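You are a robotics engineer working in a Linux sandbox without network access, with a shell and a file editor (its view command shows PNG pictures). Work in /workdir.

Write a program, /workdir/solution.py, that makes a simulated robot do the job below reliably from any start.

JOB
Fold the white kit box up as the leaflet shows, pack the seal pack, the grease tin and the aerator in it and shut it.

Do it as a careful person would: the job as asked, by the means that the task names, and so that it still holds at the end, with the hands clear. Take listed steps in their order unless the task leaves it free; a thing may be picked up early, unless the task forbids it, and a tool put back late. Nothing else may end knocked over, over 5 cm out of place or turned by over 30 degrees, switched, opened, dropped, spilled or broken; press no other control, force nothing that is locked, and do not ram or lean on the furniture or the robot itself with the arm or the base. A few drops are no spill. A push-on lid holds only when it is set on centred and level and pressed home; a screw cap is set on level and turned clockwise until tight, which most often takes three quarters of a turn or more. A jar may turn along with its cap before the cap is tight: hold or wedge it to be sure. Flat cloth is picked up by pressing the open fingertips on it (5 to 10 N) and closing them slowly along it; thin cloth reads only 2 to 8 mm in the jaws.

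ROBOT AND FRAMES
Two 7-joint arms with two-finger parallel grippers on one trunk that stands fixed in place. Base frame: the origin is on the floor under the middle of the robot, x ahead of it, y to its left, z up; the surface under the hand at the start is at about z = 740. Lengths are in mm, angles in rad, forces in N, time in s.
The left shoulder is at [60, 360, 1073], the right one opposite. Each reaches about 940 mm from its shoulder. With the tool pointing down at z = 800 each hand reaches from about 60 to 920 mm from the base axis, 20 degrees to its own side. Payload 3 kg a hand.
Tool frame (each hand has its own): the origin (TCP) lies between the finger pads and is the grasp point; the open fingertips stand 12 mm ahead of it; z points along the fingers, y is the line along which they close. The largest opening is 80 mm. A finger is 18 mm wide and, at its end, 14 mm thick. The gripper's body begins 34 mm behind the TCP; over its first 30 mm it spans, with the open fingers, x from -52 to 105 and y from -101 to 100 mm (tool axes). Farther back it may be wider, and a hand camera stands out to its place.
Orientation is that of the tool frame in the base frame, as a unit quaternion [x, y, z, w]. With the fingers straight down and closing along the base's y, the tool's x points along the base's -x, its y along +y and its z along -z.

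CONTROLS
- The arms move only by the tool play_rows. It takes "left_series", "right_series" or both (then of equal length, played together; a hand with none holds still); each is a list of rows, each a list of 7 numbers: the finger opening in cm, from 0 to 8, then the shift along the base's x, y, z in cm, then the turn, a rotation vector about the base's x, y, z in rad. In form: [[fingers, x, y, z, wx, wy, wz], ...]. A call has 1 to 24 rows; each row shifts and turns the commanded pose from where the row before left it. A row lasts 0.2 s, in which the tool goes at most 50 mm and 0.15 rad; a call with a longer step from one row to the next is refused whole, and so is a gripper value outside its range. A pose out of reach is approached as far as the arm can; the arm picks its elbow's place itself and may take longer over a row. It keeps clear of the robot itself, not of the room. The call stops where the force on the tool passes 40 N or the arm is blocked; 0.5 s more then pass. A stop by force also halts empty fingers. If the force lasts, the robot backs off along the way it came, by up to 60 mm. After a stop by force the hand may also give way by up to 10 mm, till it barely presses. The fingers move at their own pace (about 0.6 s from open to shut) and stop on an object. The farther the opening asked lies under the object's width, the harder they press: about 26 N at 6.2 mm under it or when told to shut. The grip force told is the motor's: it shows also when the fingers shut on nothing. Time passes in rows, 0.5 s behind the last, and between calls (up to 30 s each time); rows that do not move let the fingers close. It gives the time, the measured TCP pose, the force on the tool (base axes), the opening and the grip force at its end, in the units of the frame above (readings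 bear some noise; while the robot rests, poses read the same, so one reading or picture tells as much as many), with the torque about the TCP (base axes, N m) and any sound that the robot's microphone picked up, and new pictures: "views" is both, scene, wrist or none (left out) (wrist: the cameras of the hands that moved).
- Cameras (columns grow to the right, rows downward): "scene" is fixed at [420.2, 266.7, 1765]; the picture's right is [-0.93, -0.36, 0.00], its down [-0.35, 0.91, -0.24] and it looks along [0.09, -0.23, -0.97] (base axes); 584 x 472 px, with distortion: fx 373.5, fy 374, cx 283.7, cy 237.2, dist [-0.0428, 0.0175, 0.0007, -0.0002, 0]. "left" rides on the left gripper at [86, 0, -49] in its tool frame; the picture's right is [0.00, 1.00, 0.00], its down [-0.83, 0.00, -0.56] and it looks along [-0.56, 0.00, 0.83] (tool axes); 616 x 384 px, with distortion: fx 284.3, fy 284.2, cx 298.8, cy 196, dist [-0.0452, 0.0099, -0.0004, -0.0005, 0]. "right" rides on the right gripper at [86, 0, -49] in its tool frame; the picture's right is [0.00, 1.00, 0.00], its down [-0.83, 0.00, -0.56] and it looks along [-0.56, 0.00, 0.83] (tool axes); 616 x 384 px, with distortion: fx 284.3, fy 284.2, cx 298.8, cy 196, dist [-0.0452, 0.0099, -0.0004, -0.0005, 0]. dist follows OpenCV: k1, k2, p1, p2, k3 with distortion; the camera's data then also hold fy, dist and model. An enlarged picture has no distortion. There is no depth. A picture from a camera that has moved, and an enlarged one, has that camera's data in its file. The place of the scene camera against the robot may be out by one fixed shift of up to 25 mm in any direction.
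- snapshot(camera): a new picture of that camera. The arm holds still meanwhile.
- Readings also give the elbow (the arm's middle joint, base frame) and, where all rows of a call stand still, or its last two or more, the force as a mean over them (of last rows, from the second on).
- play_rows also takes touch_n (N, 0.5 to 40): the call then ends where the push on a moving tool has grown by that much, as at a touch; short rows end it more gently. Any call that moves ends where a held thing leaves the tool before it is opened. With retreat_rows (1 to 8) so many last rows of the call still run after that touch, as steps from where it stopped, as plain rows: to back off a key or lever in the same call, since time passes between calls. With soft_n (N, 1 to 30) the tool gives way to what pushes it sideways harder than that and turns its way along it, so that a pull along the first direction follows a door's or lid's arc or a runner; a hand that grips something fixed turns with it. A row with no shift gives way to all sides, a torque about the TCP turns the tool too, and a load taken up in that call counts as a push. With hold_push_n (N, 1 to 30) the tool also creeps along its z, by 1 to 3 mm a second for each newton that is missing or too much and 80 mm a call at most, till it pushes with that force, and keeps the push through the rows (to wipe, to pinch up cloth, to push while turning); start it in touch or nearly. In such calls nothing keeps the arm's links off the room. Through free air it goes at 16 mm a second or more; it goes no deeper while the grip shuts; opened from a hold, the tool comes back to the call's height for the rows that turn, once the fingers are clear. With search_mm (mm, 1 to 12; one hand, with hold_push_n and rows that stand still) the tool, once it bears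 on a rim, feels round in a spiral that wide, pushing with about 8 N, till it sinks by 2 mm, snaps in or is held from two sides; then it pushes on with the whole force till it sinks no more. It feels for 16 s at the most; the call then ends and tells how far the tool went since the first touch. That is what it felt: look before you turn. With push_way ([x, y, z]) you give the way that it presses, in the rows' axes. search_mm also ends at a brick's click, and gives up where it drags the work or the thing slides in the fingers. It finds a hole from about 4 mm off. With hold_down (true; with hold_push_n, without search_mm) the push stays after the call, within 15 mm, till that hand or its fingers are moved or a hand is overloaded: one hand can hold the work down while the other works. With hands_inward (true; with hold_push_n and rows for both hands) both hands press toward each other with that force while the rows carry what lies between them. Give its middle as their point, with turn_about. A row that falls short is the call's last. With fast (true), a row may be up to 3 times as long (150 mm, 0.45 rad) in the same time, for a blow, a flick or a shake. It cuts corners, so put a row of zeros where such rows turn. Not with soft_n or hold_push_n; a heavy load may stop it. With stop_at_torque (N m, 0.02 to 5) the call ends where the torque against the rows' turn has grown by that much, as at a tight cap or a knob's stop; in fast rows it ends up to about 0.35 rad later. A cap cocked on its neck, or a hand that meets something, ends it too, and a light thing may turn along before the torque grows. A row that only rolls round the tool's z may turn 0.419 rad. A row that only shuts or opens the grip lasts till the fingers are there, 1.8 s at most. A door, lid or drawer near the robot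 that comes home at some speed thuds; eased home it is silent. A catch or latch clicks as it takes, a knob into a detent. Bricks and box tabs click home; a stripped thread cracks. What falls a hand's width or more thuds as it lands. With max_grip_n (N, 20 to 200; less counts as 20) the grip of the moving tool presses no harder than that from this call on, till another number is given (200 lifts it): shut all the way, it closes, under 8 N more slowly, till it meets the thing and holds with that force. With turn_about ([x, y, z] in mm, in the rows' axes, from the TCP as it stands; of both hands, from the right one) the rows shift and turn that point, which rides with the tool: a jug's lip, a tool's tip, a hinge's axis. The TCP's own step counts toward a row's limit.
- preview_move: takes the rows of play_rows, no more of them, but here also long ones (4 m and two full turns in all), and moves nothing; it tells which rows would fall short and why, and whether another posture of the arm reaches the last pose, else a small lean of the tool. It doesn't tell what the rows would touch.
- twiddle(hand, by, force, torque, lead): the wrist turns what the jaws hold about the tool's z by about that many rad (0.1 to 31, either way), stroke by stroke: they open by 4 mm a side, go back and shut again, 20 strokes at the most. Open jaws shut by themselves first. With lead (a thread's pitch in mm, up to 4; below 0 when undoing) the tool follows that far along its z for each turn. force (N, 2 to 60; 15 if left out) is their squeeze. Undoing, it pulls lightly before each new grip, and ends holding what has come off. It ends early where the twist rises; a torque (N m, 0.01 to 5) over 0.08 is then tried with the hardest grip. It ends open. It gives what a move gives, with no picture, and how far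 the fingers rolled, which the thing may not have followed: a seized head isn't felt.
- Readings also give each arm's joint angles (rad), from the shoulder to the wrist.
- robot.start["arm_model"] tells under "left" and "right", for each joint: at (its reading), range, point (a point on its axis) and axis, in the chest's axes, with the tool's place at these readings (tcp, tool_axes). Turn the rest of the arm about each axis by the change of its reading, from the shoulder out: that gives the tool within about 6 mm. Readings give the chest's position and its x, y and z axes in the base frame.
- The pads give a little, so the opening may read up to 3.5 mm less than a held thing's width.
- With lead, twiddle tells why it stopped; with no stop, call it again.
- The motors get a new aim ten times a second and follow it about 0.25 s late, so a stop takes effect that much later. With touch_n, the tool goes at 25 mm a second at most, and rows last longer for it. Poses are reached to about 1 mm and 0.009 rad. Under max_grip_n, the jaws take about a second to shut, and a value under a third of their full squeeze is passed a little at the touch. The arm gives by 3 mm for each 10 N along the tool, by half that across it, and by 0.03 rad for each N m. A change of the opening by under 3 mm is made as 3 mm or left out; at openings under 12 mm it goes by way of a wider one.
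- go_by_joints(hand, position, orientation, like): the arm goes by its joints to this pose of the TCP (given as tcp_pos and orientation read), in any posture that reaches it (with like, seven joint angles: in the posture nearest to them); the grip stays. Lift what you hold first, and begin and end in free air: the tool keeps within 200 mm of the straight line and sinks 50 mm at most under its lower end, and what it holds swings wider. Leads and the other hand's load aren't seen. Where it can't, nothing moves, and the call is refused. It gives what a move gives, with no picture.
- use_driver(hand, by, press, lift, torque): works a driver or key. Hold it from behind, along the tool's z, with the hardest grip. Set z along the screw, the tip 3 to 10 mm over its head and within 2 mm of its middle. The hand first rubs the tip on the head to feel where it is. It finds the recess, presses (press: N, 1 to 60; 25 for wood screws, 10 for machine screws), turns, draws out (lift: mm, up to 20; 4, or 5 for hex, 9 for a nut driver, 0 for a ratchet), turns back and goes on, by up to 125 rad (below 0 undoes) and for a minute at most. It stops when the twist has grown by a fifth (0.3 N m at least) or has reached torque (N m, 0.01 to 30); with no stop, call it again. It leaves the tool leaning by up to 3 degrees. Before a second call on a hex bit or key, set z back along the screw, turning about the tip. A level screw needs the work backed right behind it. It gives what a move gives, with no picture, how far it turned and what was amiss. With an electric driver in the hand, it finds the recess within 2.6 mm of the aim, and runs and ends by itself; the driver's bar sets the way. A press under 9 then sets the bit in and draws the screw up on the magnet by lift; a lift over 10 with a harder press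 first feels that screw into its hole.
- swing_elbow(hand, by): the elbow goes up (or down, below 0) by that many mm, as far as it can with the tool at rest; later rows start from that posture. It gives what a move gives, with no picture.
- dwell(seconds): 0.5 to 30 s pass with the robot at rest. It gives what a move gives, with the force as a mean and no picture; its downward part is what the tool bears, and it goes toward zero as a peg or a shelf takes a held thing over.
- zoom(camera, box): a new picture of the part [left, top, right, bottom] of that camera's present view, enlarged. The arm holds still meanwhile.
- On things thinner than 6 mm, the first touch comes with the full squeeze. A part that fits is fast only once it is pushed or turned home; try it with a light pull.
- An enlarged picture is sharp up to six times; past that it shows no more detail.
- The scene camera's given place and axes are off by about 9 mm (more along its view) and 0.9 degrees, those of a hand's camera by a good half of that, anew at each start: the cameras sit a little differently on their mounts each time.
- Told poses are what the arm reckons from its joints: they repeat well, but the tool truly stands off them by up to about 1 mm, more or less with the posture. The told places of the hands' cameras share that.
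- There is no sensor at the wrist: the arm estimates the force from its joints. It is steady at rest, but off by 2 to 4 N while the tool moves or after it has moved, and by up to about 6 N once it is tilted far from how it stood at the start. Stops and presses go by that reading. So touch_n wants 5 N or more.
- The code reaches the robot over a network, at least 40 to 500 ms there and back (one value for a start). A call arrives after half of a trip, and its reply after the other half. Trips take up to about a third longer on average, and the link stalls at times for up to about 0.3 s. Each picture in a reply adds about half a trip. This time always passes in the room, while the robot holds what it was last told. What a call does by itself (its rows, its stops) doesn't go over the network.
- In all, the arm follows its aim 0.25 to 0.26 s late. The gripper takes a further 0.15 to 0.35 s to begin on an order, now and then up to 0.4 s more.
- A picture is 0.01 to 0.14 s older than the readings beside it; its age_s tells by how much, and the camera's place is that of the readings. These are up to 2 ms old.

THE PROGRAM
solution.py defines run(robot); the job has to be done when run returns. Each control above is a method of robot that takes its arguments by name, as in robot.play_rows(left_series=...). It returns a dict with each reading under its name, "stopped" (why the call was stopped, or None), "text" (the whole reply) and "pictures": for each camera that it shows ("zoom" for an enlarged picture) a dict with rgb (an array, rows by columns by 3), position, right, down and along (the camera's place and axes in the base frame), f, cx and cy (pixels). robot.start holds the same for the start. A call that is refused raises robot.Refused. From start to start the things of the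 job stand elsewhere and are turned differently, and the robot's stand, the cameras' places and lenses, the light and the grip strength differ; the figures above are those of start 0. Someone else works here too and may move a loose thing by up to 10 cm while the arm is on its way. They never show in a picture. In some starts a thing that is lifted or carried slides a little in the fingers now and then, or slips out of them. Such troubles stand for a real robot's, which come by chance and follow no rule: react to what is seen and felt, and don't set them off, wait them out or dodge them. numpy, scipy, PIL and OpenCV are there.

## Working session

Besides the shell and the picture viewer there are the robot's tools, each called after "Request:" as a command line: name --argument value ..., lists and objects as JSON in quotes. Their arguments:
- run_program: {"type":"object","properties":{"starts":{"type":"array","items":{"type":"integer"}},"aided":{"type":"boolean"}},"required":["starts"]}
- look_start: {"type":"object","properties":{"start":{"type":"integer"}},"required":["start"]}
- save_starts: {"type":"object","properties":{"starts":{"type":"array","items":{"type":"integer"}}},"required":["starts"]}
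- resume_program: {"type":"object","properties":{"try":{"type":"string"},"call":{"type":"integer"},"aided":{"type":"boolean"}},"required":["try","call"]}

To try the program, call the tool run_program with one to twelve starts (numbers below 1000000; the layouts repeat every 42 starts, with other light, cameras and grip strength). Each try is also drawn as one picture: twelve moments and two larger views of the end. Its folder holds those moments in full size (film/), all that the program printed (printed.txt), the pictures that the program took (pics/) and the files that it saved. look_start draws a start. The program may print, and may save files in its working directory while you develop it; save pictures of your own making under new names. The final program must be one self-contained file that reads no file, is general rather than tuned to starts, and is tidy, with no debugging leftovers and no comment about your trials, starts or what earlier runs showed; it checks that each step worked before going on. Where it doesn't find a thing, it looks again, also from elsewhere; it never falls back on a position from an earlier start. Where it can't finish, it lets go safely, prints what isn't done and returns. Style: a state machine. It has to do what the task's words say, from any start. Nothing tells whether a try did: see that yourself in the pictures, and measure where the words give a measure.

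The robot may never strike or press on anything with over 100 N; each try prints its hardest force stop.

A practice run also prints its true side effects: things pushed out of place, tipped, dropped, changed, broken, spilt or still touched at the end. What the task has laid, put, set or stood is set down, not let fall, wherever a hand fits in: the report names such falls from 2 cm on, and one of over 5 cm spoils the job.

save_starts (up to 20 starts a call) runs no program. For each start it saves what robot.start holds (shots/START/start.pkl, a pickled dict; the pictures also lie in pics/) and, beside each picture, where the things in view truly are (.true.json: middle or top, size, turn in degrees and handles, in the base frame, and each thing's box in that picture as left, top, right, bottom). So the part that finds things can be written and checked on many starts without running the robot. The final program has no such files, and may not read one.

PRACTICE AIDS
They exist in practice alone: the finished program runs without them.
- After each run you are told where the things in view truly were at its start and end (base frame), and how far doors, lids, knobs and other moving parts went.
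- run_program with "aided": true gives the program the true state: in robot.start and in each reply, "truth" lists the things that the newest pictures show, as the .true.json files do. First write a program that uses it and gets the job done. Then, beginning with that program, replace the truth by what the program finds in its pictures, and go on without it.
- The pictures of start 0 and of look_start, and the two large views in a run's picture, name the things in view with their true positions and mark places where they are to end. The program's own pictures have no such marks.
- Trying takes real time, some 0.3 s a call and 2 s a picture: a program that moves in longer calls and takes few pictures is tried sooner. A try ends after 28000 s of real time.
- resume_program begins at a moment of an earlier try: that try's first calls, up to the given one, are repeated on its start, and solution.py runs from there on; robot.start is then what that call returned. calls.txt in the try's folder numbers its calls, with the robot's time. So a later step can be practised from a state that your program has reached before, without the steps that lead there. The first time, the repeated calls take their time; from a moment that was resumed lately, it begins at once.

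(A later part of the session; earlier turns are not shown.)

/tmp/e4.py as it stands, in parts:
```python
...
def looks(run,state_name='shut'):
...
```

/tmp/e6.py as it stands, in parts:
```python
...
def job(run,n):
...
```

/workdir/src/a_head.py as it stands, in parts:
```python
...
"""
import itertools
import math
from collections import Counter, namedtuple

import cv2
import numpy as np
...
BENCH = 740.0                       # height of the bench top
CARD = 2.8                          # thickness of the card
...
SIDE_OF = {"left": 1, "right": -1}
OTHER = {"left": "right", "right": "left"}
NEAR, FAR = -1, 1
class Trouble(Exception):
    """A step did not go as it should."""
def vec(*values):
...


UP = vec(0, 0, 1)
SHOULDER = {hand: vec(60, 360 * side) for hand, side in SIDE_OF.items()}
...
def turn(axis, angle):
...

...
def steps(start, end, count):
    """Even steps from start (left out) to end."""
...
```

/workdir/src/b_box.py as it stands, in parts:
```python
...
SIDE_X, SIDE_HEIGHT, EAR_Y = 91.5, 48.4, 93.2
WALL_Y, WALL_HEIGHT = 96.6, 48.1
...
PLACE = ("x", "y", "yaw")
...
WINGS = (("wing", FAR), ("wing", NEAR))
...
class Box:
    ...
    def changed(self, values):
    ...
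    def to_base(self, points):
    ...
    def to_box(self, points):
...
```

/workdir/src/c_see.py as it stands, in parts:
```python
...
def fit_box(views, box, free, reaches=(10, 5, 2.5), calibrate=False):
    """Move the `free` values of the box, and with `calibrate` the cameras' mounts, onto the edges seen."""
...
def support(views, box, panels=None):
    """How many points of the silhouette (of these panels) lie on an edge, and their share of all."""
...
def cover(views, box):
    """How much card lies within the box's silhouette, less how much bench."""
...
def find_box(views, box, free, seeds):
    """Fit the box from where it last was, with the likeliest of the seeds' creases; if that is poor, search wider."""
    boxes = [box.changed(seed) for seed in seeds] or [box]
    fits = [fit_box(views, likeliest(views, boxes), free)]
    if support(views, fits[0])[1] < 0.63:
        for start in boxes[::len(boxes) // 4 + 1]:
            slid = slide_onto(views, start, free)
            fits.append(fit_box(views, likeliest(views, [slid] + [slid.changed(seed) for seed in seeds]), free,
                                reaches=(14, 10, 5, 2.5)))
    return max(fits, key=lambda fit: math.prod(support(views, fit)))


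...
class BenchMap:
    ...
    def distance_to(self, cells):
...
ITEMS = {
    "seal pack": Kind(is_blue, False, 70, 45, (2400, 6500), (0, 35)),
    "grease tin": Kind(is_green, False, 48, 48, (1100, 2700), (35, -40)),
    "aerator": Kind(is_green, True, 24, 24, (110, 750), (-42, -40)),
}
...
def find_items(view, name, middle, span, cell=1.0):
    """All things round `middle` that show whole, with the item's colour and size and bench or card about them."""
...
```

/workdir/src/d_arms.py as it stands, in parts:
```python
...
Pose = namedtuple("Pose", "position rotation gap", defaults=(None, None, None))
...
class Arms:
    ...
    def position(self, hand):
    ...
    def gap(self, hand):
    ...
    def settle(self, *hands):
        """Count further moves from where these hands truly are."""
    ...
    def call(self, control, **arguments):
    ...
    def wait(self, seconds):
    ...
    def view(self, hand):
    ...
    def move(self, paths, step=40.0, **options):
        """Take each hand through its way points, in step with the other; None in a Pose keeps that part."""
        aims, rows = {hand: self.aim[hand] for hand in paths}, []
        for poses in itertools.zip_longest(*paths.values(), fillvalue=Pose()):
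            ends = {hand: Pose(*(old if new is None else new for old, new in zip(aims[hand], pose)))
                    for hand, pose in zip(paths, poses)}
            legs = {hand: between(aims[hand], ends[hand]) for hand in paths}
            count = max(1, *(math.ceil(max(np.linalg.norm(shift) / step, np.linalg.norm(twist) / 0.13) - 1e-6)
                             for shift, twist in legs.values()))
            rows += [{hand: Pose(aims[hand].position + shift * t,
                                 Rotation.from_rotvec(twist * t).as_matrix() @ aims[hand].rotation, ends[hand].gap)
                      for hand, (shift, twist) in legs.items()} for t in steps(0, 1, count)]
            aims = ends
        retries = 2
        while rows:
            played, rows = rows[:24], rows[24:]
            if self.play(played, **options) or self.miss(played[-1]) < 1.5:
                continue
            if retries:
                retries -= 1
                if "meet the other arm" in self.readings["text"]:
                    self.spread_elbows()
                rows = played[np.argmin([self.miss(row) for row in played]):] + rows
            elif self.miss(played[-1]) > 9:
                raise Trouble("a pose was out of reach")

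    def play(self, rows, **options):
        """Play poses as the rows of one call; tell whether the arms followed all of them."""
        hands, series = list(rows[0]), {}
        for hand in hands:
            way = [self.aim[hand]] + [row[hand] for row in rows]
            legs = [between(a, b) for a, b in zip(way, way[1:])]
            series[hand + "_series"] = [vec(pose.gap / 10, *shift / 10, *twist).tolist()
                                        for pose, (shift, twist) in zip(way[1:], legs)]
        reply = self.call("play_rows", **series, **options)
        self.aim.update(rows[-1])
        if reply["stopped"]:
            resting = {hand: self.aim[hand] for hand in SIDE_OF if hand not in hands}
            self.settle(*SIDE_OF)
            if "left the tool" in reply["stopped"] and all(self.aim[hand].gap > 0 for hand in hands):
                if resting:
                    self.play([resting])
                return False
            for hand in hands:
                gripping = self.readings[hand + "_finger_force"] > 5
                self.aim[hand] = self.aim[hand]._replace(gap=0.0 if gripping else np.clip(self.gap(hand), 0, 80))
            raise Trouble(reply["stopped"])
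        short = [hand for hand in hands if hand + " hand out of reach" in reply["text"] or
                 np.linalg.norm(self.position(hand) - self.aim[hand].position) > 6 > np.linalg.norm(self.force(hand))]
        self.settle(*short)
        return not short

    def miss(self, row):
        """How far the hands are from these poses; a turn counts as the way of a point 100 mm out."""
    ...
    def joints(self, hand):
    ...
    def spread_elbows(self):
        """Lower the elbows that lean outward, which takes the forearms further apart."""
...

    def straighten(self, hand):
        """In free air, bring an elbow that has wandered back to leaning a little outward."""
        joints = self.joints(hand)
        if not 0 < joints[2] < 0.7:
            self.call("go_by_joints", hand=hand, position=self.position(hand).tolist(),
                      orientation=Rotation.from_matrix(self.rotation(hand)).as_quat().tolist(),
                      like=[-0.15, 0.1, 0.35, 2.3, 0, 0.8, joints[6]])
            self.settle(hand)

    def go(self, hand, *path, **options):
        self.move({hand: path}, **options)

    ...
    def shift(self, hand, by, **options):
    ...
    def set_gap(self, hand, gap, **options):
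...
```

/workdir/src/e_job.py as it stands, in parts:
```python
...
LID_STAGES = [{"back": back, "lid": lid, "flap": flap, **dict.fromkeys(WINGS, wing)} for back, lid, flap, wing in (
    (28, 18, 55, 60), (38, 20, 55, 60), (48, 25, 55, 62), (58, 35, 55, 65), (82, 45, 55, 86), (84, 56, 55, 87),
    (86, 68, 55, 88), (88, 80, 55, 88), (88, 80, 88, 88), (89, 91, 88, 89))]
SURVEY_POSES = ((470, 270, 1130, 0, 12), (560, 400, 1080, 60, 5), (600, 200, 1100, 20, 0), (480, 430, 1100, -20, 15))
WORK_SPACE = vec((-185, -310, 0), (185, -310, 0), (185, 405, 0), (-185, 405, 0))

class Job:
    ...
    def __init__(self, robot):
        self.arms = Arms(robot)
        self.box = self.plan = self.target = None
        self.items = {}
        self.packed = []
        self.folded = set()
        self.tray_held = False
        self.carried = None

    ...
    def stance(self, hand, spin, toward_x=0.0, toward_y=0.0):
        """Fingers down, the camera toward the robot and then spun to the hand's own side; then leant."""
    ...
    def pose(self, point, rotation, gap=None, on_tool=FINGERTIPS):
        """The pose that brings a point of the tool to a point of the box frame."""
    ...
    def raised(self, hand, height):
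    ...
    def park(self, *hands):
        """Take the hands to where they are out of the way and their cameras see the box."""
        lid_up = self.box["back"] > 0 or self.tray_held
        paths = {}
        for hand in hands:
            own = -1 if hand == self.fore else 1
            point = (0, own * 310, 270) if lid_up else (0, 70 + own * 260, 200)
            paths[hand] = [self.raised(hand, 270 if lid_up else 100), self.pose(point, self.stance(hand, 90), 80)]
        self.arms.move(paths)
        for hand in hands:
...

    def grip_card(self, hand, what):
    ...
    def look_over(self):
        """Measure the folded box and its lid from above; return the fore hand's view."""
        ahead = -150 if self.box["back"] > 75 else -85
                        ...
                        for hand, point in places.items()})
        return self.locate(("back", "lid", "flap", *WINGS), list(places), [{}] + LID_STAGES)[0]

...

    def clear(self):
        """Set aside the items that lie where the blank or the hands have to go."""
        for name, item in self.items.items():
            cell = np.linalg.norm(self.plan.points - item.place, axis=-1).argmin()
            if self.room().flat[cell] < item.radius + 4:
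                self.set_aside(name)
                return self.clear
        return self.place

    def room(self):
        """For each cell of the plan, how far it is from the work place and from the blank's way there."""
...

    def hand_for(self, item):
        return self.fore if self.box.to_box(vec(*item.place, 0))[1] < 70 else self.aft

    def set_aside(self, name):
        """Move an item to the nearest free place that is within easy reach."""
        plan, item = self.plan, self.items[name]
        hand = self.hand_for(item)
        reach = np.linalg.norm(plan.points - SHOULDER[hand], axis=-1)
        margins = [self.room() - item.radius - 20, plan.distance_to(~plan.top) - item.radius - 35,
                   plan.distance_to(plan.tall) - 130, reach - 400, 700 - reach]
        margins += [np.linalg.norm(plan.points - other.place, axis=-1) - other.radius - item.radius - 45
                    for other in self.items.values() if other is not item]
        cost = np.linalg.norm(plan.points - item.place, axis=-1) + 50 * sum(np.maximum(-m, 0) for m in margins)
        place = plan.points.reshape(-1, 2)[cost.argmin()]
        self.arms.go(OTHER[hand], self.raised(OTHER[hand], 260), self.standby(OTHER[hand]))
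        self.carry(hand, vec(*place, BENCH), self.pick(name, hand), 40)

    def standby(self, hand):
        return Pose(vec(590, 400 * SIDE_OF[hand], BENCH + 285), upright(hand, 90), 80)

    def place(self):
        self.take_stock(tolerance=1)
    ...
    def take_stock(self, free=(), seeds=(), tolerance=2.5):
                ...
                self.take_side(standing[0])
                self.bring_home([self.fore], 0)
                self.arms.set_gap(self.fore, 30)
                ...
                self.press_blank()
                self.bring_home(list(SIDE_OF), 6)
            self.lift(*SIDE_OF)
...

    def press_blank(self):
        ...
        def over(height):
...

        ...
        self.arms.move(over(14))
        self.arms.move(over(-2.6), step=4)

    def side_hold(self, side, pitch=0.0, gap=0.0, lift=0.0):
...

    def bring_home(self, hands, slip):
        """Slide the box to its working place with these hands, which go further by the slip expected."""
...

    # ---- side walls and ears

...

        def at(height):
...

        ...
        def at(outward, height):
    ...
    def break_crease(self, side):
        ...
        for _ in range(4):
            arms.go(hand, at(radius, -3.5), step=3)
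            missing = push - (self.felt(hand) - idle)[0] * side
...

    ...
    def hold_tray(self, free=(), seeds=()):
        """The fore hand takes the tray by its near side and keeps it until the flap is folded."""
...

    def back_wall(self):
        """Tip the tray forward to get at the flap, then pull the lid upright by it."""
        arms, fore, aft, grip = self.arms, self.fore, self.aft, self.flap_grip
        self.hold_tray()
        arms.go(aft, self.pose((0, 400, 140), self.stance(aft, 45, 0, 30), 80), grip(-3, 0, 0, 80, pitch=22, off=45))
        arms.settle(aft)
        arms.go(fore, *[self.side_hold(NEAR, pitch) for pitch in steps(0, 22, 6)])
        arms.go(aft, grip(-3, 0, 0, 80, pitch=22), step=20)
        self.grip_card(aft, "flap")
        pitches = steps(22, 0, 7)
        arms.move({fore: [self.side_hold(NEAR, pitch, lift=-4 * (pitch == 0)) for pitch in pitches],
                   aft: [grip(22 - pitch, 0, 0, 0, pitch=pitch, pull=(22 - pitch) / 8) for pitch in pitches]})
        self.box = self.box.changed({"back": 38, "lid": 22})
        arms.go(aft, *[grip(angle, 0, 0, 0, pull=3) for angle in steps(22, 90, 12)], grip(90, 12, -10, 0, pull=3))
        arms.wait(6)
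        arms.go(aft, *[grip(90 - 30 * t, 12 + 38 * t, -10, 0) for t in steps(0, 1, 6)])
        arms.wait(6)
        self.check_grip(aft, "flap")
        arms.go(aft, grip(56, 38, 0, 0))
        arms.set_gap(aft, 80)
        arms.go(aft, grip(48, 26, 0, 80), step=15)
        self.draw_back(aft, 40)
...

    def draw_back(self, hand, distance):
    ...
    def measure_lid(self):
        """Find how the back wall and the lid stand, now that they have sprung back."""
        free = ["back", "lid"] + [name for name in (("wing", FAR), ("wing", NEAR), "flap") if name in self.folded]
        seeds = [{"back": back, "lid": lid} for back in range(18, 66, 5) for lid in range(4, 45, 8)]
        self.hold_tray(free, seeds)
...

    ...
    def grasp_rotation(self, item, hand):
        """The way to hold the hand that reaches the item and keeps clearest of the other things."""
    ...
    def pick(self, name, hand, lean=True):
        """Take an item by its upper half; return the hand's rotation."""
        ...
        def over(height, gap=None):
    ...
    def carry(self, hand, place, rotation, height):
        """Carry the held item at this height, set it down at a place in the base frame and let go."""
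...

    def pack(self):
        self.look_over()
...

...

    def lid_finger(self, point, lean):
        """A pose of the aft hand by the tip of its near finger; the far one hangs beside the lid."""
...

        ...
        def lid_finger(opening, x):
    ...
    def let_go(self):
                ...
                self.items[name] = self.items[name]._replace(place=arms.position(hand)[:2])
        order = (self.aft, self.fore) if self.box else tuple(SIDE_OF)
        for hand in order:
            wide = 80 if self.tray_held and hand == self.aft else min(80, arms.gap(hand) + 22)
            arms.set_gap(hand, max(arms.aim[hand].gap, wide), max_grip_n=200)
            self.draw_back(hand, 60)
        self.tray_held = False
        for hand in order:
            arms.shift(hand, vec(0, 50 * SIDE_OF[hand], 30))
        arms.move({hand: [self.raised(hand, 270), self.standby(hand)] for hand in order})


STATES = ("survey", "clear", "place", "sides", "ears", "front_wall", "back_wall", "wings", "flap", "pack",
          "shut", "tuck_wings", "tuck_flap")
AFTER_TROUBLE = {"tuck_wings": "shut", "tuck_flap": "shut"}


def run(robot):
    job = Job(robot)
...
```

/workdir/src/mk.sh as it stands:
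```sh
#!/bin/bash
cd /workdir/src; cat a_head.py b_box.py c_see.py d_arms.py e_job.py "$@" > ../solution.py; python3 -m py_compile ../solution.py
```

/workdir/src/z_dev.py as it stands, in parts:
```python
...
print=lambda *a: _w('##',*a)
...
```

View /workdir/m0.png

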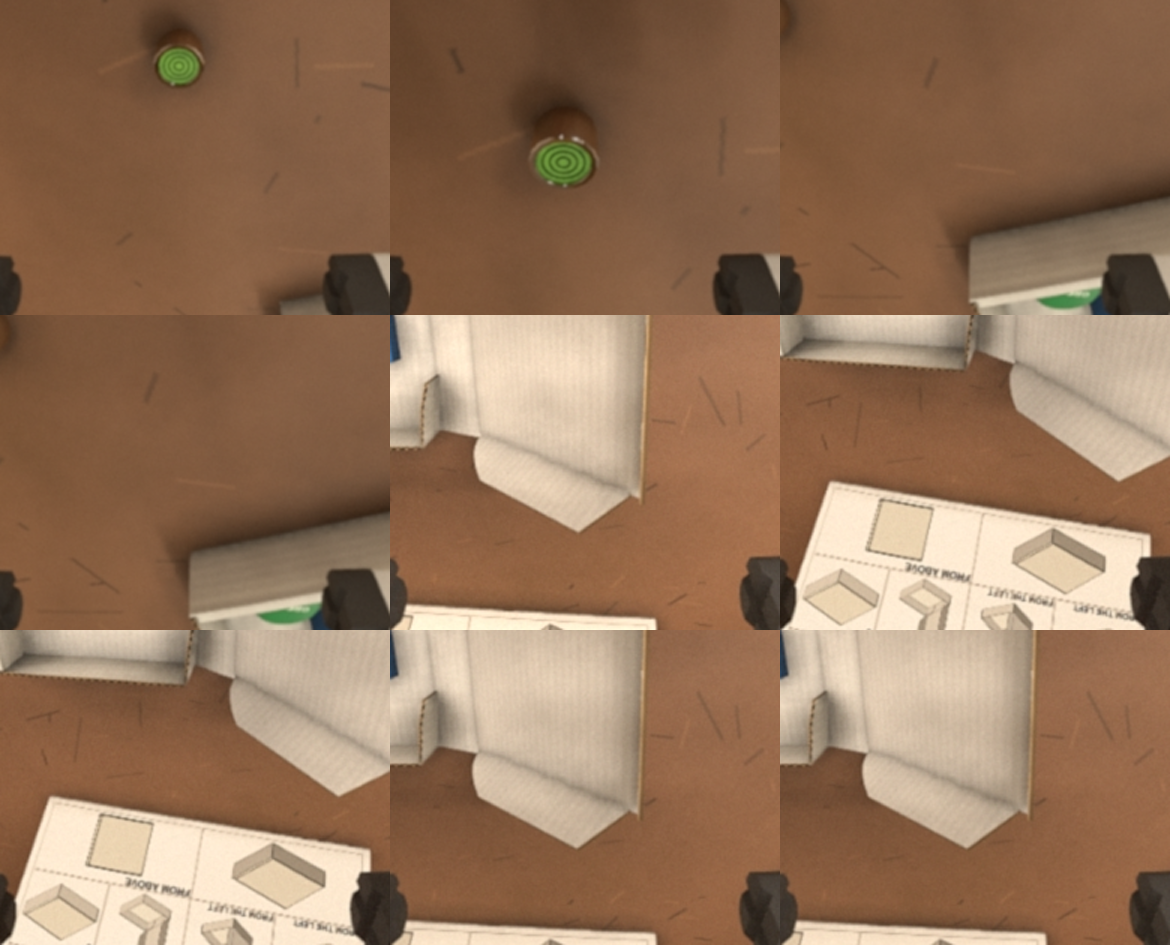

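```bash
cd /workdir/src; cp e_job.py /tmp/e_job_084.py; cp d_arms.py /tmp/d_arms_084.py; cp c_see.py /tmp/c_see_084.py; cat > /tmp/ed.py <<'E'
import sys
def sub(f,a,b,n=1):
    s=open('/workdir/src/'+f).read()
    assert s.count(a)==n,(f,s.count(a),a)
    open('/workdir/src/'+f,'w').write(s.replace(a,b))
def between(f,a,b,new):
    s=open('/workdir/src/'+f).read()
    assert s.count(a)==1,(f,s.count(a),a)
    i=s.index(a); j=s.index(b,i)
    open('/workdir/src/'+f,'w').write(s[:i]+new+s[j:])
E
cat > /tmp/p1.py <<'E'
exec(open('/tmp/ed.py').read())
# --- arms
between('d_arms.py','        retries = 2\n','    def play(self','''        retries = 3
        while rows:
            played, rows, before = rows[:24], rows[24:], dict(self.aim)
            if self.play(played, **options) or self.miss(before | played[-1]) < 1.5:
                continue
            if retries:
                retries -= 1
                if "meet the other arm" in self.readings["text"]:
                    self.spread_elbows()
                rows = [before | row for row in played[np.argmin([self.miss(row) for row in played]):] + rows]
            elif self.miss(played[-1]) > 9:
                raise Trouble("a pose was out of reach")

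''')
between('d_arms.py','        if reply["stopped"]:\n','            for hand in hands:\n                gripping','''        if reply["stopped"]:
            self.settle(*SIDE_OF)
            if "left the tool" in reply["stopped"] and not any(
                    self.aim[hand].gap == 0 and f"({hand} hand)" in reply["stopped"] for hand in SIDE_OF):
                return False
''')
between('d_arms.py','    def straighten(self','    def go(self','''    def swing_to(self, hand, pose):
        """In free air, go to a pose by the joints, ending with the elbow leaning a little outward."""
        self.call("go_by_joints", hand=hand, position=pose.position.tolist(),
                  orientation=Rotation.from_matrix(pose.rotation).as_quat().tolist(),
                  like=[-0.15, 0.1, 0.35, 2.3, 0, 0.8, self.joints(hand)[6]])
        self.settle(hand)

    def straighten(self, hand):
        """Bring back an elbow that has wandered."""
        if not 0 < self.joints(hand)[2] < 0.7:
            self.swing_to(hand, self.aim[hand])

''')
sub('a_head.py','import itertools\nimport math\nfrom collections import Counter, namedtuple\n','import itertools\nimport math\nfrom collections import Counter, namedtuple\nfrom contextlib import suppress\n')
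# --- seeing
sub('c_see.py','    return max(fits, key=lambda fit: math.prod(support(views, fit)))','    return max(fits, key=lambda fit: math.prod(support(views, fit)) * (abs(fit["yaw"] - box["yaw"]) < 40))')
# --- job
sub('e_job.py','''    (28, 18, 55, 60), (38, 20, 55, 60), (48, 25, 55, 62), (58, 35, 55, 65), (82, 45, 55, 86), (84, 56, 55, 87),
    (86, 68, 55, 88), (88, 80, 55, 88), (88, 80, 88, 88), (89, 91, 88, 89))]''','''    (28, 18, 55, 60), (38, 20, 55, 60), (48, 25, 55, 62), (58, 35, 55, 65), (82, 45, 55, 86), (84, 58, 50, 87),
    (86, 72, 45, 88), (87, 82, 80, 88), (88, 91, 88, 88))]''')
sub('e_job.py','WORK_SPACE = vec((-185, -310, 0), (185, -310, 0), (185, 405, 0), (-185, 405, 0))',
 'WORK_SPACE = [(x, y, 0) for x, y in ((-185, -235), (-110, -315), (0, -315), (185, -235), (185, 405), (-185, 405))]')
sub('e_job.py','''        """Measure the folded box and its lid from above; return the fore hand's view."""''','''        """Measure the folded box and its lid from above; return the fore and the aft hand's view."""''')
sub('e_job.py','list(places), [{}] + LID_STAGES)[0]','list(places), [{}] + LID_STAGES)')
between('e_job.py','    def clear(self):','    def room(self)','''    def clear(self):
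        """Set aside the items that lie where the blank or the hands have to go."""
        for name, item in self.items.items():
            cell = np.linalg.norm(self.plan.points - item.place, axis=-1).argmin()
            if self.room().flat[cell] < item.radius + 4 and np.linalg.norm(self.free_place(item) - item.place) > 10:
                self.set_aside(name)
                return self.clear
        return self.place

''')
between('e_job.py','    def hand_for(self','    def standby(self','''    def hand_for(self, item):
        return self.fore if self.box.to_box(vec(*item.place, 0))[1] < WALL_Y else self.aft

    def free_place(self, item):
        """The nearest place for an item that is out of the way and within easy reach."""
        plan = self.plan
        reach = np.linalg.norm(plan.points - SHOULDER[self.hand_for(item)], axis=-1)
        margins = [self.room() - item.radius - 20, plan.distance_to(~plan.top) - item.radius - 30,
                   plan.distance_to(plan.tall) - 130, reach - 400, 700 - reach]
        margins += [np.linalg.norm(plan.points - other.place, axis=-1) - other.radius - item.radius - 45
                    for other in self.items.values() if other is not item]
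        cost = np.linalg.norm(plan.points - item.place, axis=-1) + 5 * sum(np.minimum(m, 0) ** 2 for m in margins)
        return plan.points.reshape(-1, 2)[cost.argmin()]

    def set_aside(self, name):
        hand = self.hand_for(self.items[name])
        self.arms.go(OTHER[hand], self.raised(OTHER[hand], 260), self.standby(OTHER[hand]))
        rotation = self.pick(name, hand)
        self.carry(hand, vec(*self.free_place(self.items[name]), BENCH), rotation, 40)

''')
sub('e_job.py','self.bring_home([self.fore], 0)','self.bring_home([self.fore])')
sub('e_job.py','self.bring_home(list(SIDE_OF), 6)','self.bring_home(list(SIDE_OF), slip=0.25)')
sub('e_job.py','self.arms.move(over(-2.6), step=4)','self.arms.move(over(-7), step=4)')
between('e_job.py','    def bring_home(self','    # ---- side walls','''    def bring_home(self, hands, slip=0.0):
        """Slide the box to its working place with these hands, which go further by the share that they slip."""
        aim, box = self.arms.aim, self.box
        goal = box.changed({k: self.target[k] + slip * (self.target[k] - box[k]) for k in PLACE})
        swing = turn(UP, goal["yaw"] - box["yaw"])
        self.arms.move({hand: [Pose(goal.origin + swing @ (aim[hand].position - box.origin), swing @ aim[hand].rotation)]
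                        for hand in hands}, step=6)
        self.box = box.changed({k: self.target[k] for k in PLACE})

''')
sub('e_job.py','arms.go(hand, at(radius, -3.5), step=3)','arms.go(hand, at(radius, -3.5), step=1.5)')
between('e_job.py','    def back_wall(self):','        arms.wait(6)\n        arms.go(aft, *[grip(90 - 30','''    def back_wall(self):
        """Tip the tray forward to get at the flap, then pull the lid upright by it."""
        arms, fore, aft, grip = self.arms, self.fore, self.aft, self.flap_grip
        if self.box["back"]:
            self.measure_lid()
        self.hold_tray()
        back, lid = self.box["back"], self.box["lid"]
        tipped = max(22 - (back + lid) / 2, 1)
        arms.go(aft, self.pose((0, 400, 140 + 3 * (back + lid)), self.stance(aft, 45, 0, 30), 80),
                grip(back - 3, lid, 0, 80, pitch=tipped, off=45))
        arms.settle(aft)
        arms.go(fore, *[self.side_hold(NEAR, pitch) for pitch in steps(0, tipped, 6)])
        arms.go(aft, grip(back - 3, lid, 0, 80, pitch=tipped), step=20)
        self.grip_card(aft, "flap")
        self.box = self.box.changed({"back": 38, "lid": 22})
        start, shares = back + lid + tipped, steps(0, 1, 7)
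        arms.move({fore: [self.side_hold(NEAR, tipped * (1 - t), lift=-4 * (t == 1)) for t in shares],
                   aft: [grip(back + (start - back) * t, lid * (1 - t), 0, 0, pitch=tipped * (1 - t), pull=2.75 * t)
                         for t in shares]})
        arms.go(aft, *[grip(angle, 0, 0, 0, pull=3) for angle in steps(start, 90, 12)], grip(90, 12, -10, 0, pull=3))
''')
sub('e_job.py','''        seeds = [{"back": back, "lid": lid} for back in range(18, 66, 5) for lid in range(4, 45, 8)]''','''        seeds = [{"back": back, "lid": lid} for back in range(3, 66, 5) for lid in range(4, min(45, back + 20), 8)]''')
between('e_job.py','    def pack(self):','    def lid_finger(self','''    def check_tray(self, view):
        """See which items lie in the tray; one that has been packed and isn't there has to be packed again."""
        inside = {item.name: item for name in ITEMS for item in find_items(view, name, self.box.origin, (150, 150))
                  if abs(self.box.to_box(vec(*item.place, 0))[:2]).max() < SIDE_X}
        self.items.update(inside)
        self.packed &= set(inside)
        return inside

    def pack(self):
        inside = self.check_tray(self.look_over()[0])
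        name = next((name for name in ITEMS if name not in self.packed), None)
        if name is None:
            return self.shut
        if name in inside:          # it has fallen in: it gets one try at being laid in its place
            self.packed.add(name)
        self.park(*SIDE_OF)
        kind, hand = ITEMS[name], self.hand_for(self.items[name])
        if name not in inside and self.grasp_rotation(self.items[name], hand)[2, 2] > -0.999:
            self.set_aside(name)
            return self.pack
        self.pick(name, hand, lean=False)
        self.carry(hand, self.box.to_base((*kind.slot, CARD)), self.stance(hand, 90), 70 if hand == self.fore else 250)
        self.packed.add(name)
        return self.pack

    # ---- shutting

    def shut(self):
        """See how far the lid has got, and choose the next step by that."""
        views = self.look_over()
        stages = [fit_box(views, self.box.changed(stage), PLACE) for stage in LID_STAGES]
        if max(stages, key=lambda box: cover(views, box)) is stages[-1]:
            return None
        if self.box["back"] + self.box["lid"] < 125 or min(self.box[wing] for wing in WINGS) < 72:
            return self.tuck_wings
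        return self.tuck_flap

''')
sub('e_job.py','self.packed = []','self.packed = set()')
between('e_job.py','        order = (self.aft, self.fore) if','\n\nSTATES = ','''        order = (self.aft, self.fore) if self.box else tuple(SIDE_OF)
        for hand in order:
            with suppress(Trouble):
                wide = 80 if self.tray_held and hand == self.aft else min(80, arms.gap(hand) + 22)
                arms.set_gap(hand, max(arms.aim[hand].gap, wide), max_grip_n=200)
                self.draw_back(hand, 60)
        self.tray_held = False
        for hand in order:
            with suppress(Trouble):
                arms.shift(hand, vec(0, 50 * SIDE_OF[hand], 30))
        for hand in order:
            try:
                arms.go(hand, self.raised(hand, 270), self.standby(hand))
                arms.straighten(hand)
            except Trouble:
                arms.swing_to(hand, self.standby(hand))
''')
E
python3 /tmp/p1.py && ./mk.sh z_dev.py && cd .. && cat > /tmp/e8.py <<'E'
exec(open('/tmp/e4.py').read().split("if __name__")[0])
exec(open('/tmp/e6.py').read().split("if __name__")[0].split('\n',1)[1])
for d in sorted(glob.glob('/workdir/runs/084*')+glob.glob('/workdir/runs/078*')):
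    run=os.path.basename(d)
    try: LL=looks(run,'pack')
    except Exception as e: print(run,'err',e); continue
    o=[]
    for n,st,vs,tr in LL:
        s=job(run,n); s.packed=set(s.packed); was=len(s.packed); s.box=find_box(vs,s.box,PLACE+("back", "lid", "flap", *WINGS),[{}])
        ins=s.check_tray(vs[0]); o.append(f"{was}:{len(ins)}")
    print(run,o,LL and [s.box.to_box(vec(*i.place,0))[:2] for i in ins.values()])
E
python3 /tmp/e8.py
```

```text
078_start12 ['0:0', '1:1', '2:2', '3:3'] [array([ 0.5, 38.1]), array([ 34.6, -37.4]), array([-41.3, -41.9])]
078_start17 [] []
078_start22 ['0:0', '1:1', '1:1', '2:2', '2:2', '2:2', '3:3'] [array([-0.6, 34.7]), array([ 34.1, -44.4]), array([-43.3, -36.9])]
078_start25 ['0:0', '1:1', '2:2', '2:2', '2:2', '3:3'] [array([ 0.5, 36.9]), array([ 34.4, -36.4]), array([-39.6, -42.8])]
078_start27 ['0:0', '1:1', '1:1', '2:2', '3:3'] [array([ 0.6, 37.6]), array([ 34.6, -37.1]), array([-41.8, -44. ])]
078_start31 [] []
084_start42 ['0:0', '1:1', '2:2', '3:3'] [array([ 0.2, 35.4]), array([ 34.4, -36.4]), array([-43.1, -41.6])]
084_start43 [] []
084_start44 ['0:0', '1:1', '2:2', '3:3'] [array([ 0.6, 38. ]), array([ 34.6, -35.4]), array([-41.7, -43.9])]
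084_start45 ['0:0', '1:1', '2:2', '3:3'] [array([-0.2, 39.8]), array([ 34.4, -34.5]), array([-41. , -42.1])]
084_start46 ['0:0', '1:1', '2:2', '3:3'] [array([ 1.3, 36. ]), array([ 35.3, -37.1]), array([-40.1, -43. ])]
084_start48 ['0:0', '1:1', '2:2', '3:3'] [array([ 1.2, 35.5]), array([ 35.3, -37.9]), array([-40.6, -42.5])]
084_start49 ['0:0', '1:1', '2:2', '3:3'] [array([-0.7, 40.3]), array([ 34.7, -34.6]), array([-42.2, -43.3])]
084_start50 ['0:0', '1:1', '2:2', '3:3'] [array([-0.4, 37.5]), array([ 33.6, -39.1]), array([-42.9, -39.3])]
084_start51 ['0:0', '1:1', '2:2', '3:3'] [array([-0.5, 38.3]), array([ 33.7, -35.2]), array([-40.9, -44.6])]
084_start52 ['0:0', '1:1', '2:2', '3:3'] [array([ 1.2, 37.6]), array([ 35.3, -36.5]), array([-41.4, -44.4])]
084_start53 ['0:0', '1:1', '2:2', '3:3'] [array([ 0.8, 35.2]), array([ 33.3, -37. ]), array([-42.6, -43.4])]
084_start55 ['0:0', '1:1', '2:2', '3:3'] [array([ 1. , 38.4]), array([ 34.9, -37. ]), array([-42.7, -42.4])]
```

Request:
run_program --starts '[43,47,54,56,57,58,59,60,61,64,70,73]' --aided true

```text
start 43: the program ran to its end; ended at 717 s after 355 calls; force stops 0; side effects: none; picture: runs/087_start43/film.png
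truly, at the start (base frame, mm): white kit box middle [628.0, -46.0, 741.0], turned 161.0 degrees; seal pack middle [649.0, 268.0, 750.0], turned 162.0 degrees; white kit box inside top [627.0, -48.0, 743.0], turned 161.0 degrees; grease tin middle [484.0, 307.0, 750.0], turned -130.0 degrees; aerator middle [782.0, -411.0, 749.0], turned -110.0 degrees; white kit box inner wall middle [684.0, 120.0, 741.0], turned to 0.0 degrees (shut 90.0, open 0.0); white kit box wall top middle [675.0, 94.0, 741.0], turned to -0.0 degrees (shut 90.0, open 0.0); white kit box right front ear middle [557.0, 107.0, 741.0], turned to -0.0 degrees (shut 90.0, open 0.0); white kit box front wall middle [666.0, 68.0, 741.0], turned to -0.0 degrees (shut 90.0, open 0.0); white kit box back wall middle [589.0, -161.0, 741.0], turned to -0.0 degrees (shut 90.0, open 0.0); white kit box lid middle [552.0, -270.0, 741.0], turned to 0.0 degrees (shut 90.0, open 0.0); white kit box right lid wing middle [451.0, -239.0, 741.0], turned to 0.0 degrees (shut 90.0, open 0.0); white kit box right back ear middle [480.0, -123.0, 741.0], turned to 0.0 degrees (shut 90.0, open 0.0); white kit box left front ear middle [776.0, 33.0, 741.0], turned to -0.0 degrees (shut 90.0, open 0.0); white kit box left lid wing middle [651.0, -307.0, 741.0], turned to 0.0 degrees (shut 90.0, open 0.0); white kit box left back ear middle [698.0, -197.0, 741.0], turned to 0.0 degrees (shut 90.0, open 0.0)
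truly, at the end (base frame, mm): white kit box inside top [570.0, 99.0, 743.0], turned -179.0 degrees; white kit box wall top middle [569.0, 194.0, 790.0], turned to 85.6 degrees (shut 90.0, open 0.0); white kit box lid flap middle [569.0, 186.0, 769.0], turned to 86.7 degrees (shut 90.0, open 0.0); white kit box front wall middle [569.0, 197.0, 766.0], turned to 89.4 degrees (shut 90.0, open 0.0); white kit box inner wall middle [569.0, 190.0, 766.0], turned to 93.5 degrees (shut 90.0, open 0.0); white kit box lid middle [570.0, 93.0, 789.0], turned to 92.9 degrees (shut 90.0, open 0.0); white kit box left lid wing middle [657.0, 97.0, 770.0], turned to 87.8 degrees (shut 90.0, open 0.0); white kit box left side middle [661.0, 101.0, 766.0], turned to 89.9 degrees (shut 90.0, open 0.0); white kit box back wall middle [571.0, 3.0, 766.0], turned to 87.4 degrees (shut 90.0, open 0.0); white kit box right lid wing middle [482.0, 96.0, 770.0], turned to 87.8 degrees (shut 90.0, open 0.0); white kit box right side middle [478.0, 100.0, 766.0], turned to 89.9 degrees (shut 90.0, open 0.0)
truly, parts that move: white kit box inner wall turns from 90 (shut) to 0 (open) degrees: 0 at the start, 0 to 108.6 on the way, 93.5 at the end; white kit box wall top turns from 90 (shut) to 0 (open) degrees: -0 at the start, -0 to 97 on the way, 85.6 at the end; white kit box right front ear turns from 90 (shut) to 0 (open) degrees: -0 at the start, -16.9 to 134.2 on the way, 89.6 at the end; white kit box front wall turns from 90 (shut) to 0 (open) degrees: -0 at the start, -0 to 91.3 on the way, 89.4 at the end; white kit box back wall turns from 90 (shut) to 0 (open) degrees: -0 at the start, -2.8 to 87.4 on the way, 87.4 at the end; white kit box lid turns from 90 (shut) to 0 (open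) degrees: 0 at the start, -1.6 to 92.9 on the way, 92.9 at the end; white kit box right lid wing turns from 90 (shut) to 0 (open) degrees: 0 at the start, 0 to 103.5 on the way, 87.8 at the end; white kit box right back ear turns from 90 (shut) to 0 (open) degrees: 0 at the start, -17.3 to 135 on the way, 89.4 at the end

start 47: the program ran to its end; ended at 724 s after 337 calls; force stops 0; side effects: none; picture: runs/087_start47/film.png
truly, at the start (base frame, mm): white kit box middle [707.0, 248.0, 741.0], turned 156.0 degrees; seal pack middle [592.0, 487.0, 750.0], turned 100.0 degrees; white kit box inside top [706.0, 247.0, 743.0], turned 156.0 degrees; grease tin middle [681.0, 508.0, 750.0], turned -30.0 degrees; aerator middle [820.0, -92.0, 749.0], turned 62.0 degrees; white kit box right lid wing middle [512.0, 73.0, 741.0], turned to 0.0 degrees (shut 90.0, open 0.0); white kit box lid flap middle [564.0, -68.0, 741.0], turned to 0.0 degrees (shut 90.0, open 0.0); white kit box lid middle [609.0, 33.0, 741.0], turned to 0.0 degrees (shut 90.0, open 0.0); white kit box right back ear middle [552.0, 186.0, 741.0], turned to 0.0 degrees (shut 90.0, open 0.0); white kit box right side middle [601.0, 296.0, 741.0], turned to 0.0 degrees (shut 90.0, open 0.0); white kit box right front ear middle [652.0, 407.0, 741.0], turned to -0.0 degrees (shut 90.0, open 0.0); white kit box left lid wing middle [704.0, -14.0, 741.0], turned to 0.0 degrees (shut 90.0, open 0.0); white kit box back wall middle [657.0, 138.0, 741.0], turned to -0.0 degrees (shut 90.0, open 0.0)
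truly, at the end (base frame, mm): white kit box inside top [624.0, 96.0, 743.0], turned -179.0 degrees; white kit box wall top middle [622.0, 191.0, 790.0], turned to 86.1 degrees (shut 90.0, open 0.0); white kit box lid flap middle [622.0, 183.0, 769.0], turned to 86.7 degrees (shut 90.0, open 0.0); white kit box front wall middle [622.0, 195.0, 766.0], turned to 89.4 degrees (shut 90.0, open 0.0); white kit box inner wall middle [622.0, 187.0, 766.0], turned to 93.1 degrees (shut 90.0, open 0.0); white kit box lid middle [624.0, 91.0, 789.0], turned to 92.9 degrees (shut 90.0, open 0.0); white kit box left lid wing middle [712.0, 96.0, 770.0], turned to 87.7 degrees (shut 90.0, open 0.0); white kit box left side middle [716.0, 100.0, 766.0], turned to 89.5 degrees (shut 90.0, open 0.0); white kit box back wall middle [627.0, 0.0, 766.0], turned to 87.4 degrees (shut 90.0, open 0.0); white kit box right lid wing middle [537.0, 92.0, 770.0], turned to 87.8 degrees (shut 90.0, open 0.0); white kit box right side middle [533.0, 96.0, 766.0], turned to 89.9 degrees (shut 90.0, open 0.0)
truly, parts that move: white kit box right lid wing turns from 90 (shut) to 0 (open) degrees: 0 at the start, 0 to 102.4 on the way, 87.8 at the end; white kit box lid flap turns from 90 (shut) to 0 (open) degrees: 0 at the start, -11.9 to 103.5 on the way, 86.7 at the end; white kit box lid turns from 90 (shut) to 0 (open) degrees: 0 at the start, -1.7 to 92.9 on the way, 92.9 at the end; white kit box right back ear turns from 90 (shut) to 0 (open) degrees: 0 at the start, -9.8 to 135.9 on the way, 89.4 at the end; white kit box right side turns from 90 (shut) to 0 (open) degrees: 0 at the start, -0.5 to 140.6 on the way, 89.9 at the end; white kit box right front ear turns from 90 (shut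) to 0 (open) degrees: -0 at the start, -9.5 to 134.1 on the way, 89.6 at the end; white kit box left lid wing turns from 90 (shut) to 0 (open) degrees: 0 at the start, 0 to 101.7 on the way, 87.7 at the end; white kit box back wall turns from 90 (shut) to 0 (open) degrees: -0 at the start, -3.8 to 87.4 on the way, 87.4 at the end

start 54: the program ran to its end; ended at 672 s after 358 calls; force stops 0; side effects: none; picture: runs/087_start54/film.png
truly, at the start (base frame, mm): white kit box middle [585.0, 95.0, 741.0], turned 179.0 degrees; seal pack middle [421.0, 340.0, 750.0], turned 84.0 degrees; white kit box inside top [585.0, 93.0, 743.0], turned 179.0 degrees; grease tin middle [712.0, 446.0, 750.0], turned 48.0 degrees; aerator middle [430.0, -167.0, 749.0], turned -165.0 degrees; white kit box right front ear middle [472.0, 220.0, 741.0], turned to -0.0 degrees (shut 90.0, open 0.0); white kit box back wall middle [582.0, -26.0, 741.0], turned to -0.0 degrees (shut 90.0, open 0.0); white kit box left back ear middle [698.0, -28.0, 741.0], turned to 0.0 degrees (shut 90.0, open 0.0); white kit box lid middle [580.0, -141.0, 741.0], turned to 0.0 degrees (shut 90.0, open 0.0); white kit box inner wall middle [589.0, 270.0, 741.0], turned to 0.0 degrees (shut 90.0, open 0.0); white kit box wall top middle [588.0, 243.0, 741.0], turned to -0.0 degrees (shut 90.0, open 0.0); white kit box left lid wing middle [686.0, -147.0, 741.0], turned to 0.0 degrees (shut 90.0, open 0.0); white kit box front wall middle [588.0, 216.0, 741.0], turned to -0.0 degrees (shut 90.0, open 0.0); white kit box left side middle [701.0, 92.0, 741.0], turned to 0.0 degrees (shut 90.0, open 0.0); white kit box right back ear middle [467.0, -23.0, 741.0], turned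 to 0.0 degrees (shut 90.0, open 0.0); white kit box right side middle [469.0, 97.0, 741.0], turned to 0.0 degrees (shut 90.0, open 0.0)
truly, at the end (base frame, mm): white kit box inside top [524.0, 91.0, 743.0], turned -178.0 degrees; white kit box wall top middle [520.0, 186.0, 790.0], turned to 86.0 degrees (shut 90.0, open 0.0); white kit box front wall middle [520.0, 189.0, 766.0], turned to 89.4 degrees (shut 90.0, open 0.0); white kit box lid flap middle [521.0, 178.0, 768.0], turned to 88.3 degrees (shut 90.0, open 0.0); white kit box inner wall middle [520.0, 182.0, 766.0], turned to 93.2 degrees (shut 90.0, open 0.0); white kit box lid middle [524.0, 87.0, 789.0], turned to 91.7 degrees (shut 90.0, open 0.0); white kit box left lid wing middle [611.0, 93.0, 770.0], turned to 87.7 degrees (shut 90.0, open 0.0); white kit box left side middle [615.0, 96.0, 766.0], turned to 89.2 degrees (shut 90.0, open 0.0); white kit box back wall middle [527.0, -4.0, 766.0], turned to 88.9 degrees (shut 90.0, open 0.0); white kit box right lid wing middle [436.0, 87.0, 770.0], turned to 87.8 degrees (shut 90.0, open 0.0); white kit box right side middle [432.0, 89.0, 766.0], turned to 89.9 degrees (shut 90.0, open 0.0); white kit box right back ear middle [463.0, -3.0, 765.0], turned to 89.5 degrees (shut 90.0, open 0.0); leaflet middle [883.0, 155.0, 873.0], turned -76.0 degrees
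truly, parts that move: white kit box right front ear turns from 90 (shut) to 0 (open) degrees: -0 at the start, -13.8 to 134.7 on the way, 89.6 at the end; white kit box back wall turns from 90 (shut) to 0 (open) degrees: -0 at the start, -3.4 to 89.8 on the way, 88.9 at the end; white kit box left back ear turns from 90 (shut) to 0 (open) degrees: 0 at the start, -6.3 to 135.9 on the way, 90 at the end; white kit box lid turns from 90 (shut) to 0 (open) degrees: 0 at the start, -1.6 to 91.7 on the way, 91.7 at the end; white kit box inner wall turns from 90 (shut) to 0 (open) degrees: 0 at the start, 0 to 110 on the way, 93.2 at the end; white kit box wall top turns from 90 (shut) to 0 (open) degrees: -0 at the start, -0 to 97.2 on the way, 86 at the end; white kit box left lid wing turns from 90 (shut) to 0 (open) degrees: 0 at the start, 0 to 102.3 on the way, 87.7 at the end; white kit box front wall turns from 90 (shut) to 0 (open) degrees: -0 at the start, -0 to 91.3 on the way, 89.4 at the end

start 56: the program ran to its end; ended at 696 s after 365 calls; force stops 0; side effects: none; picture: runs/087_start56/film.png
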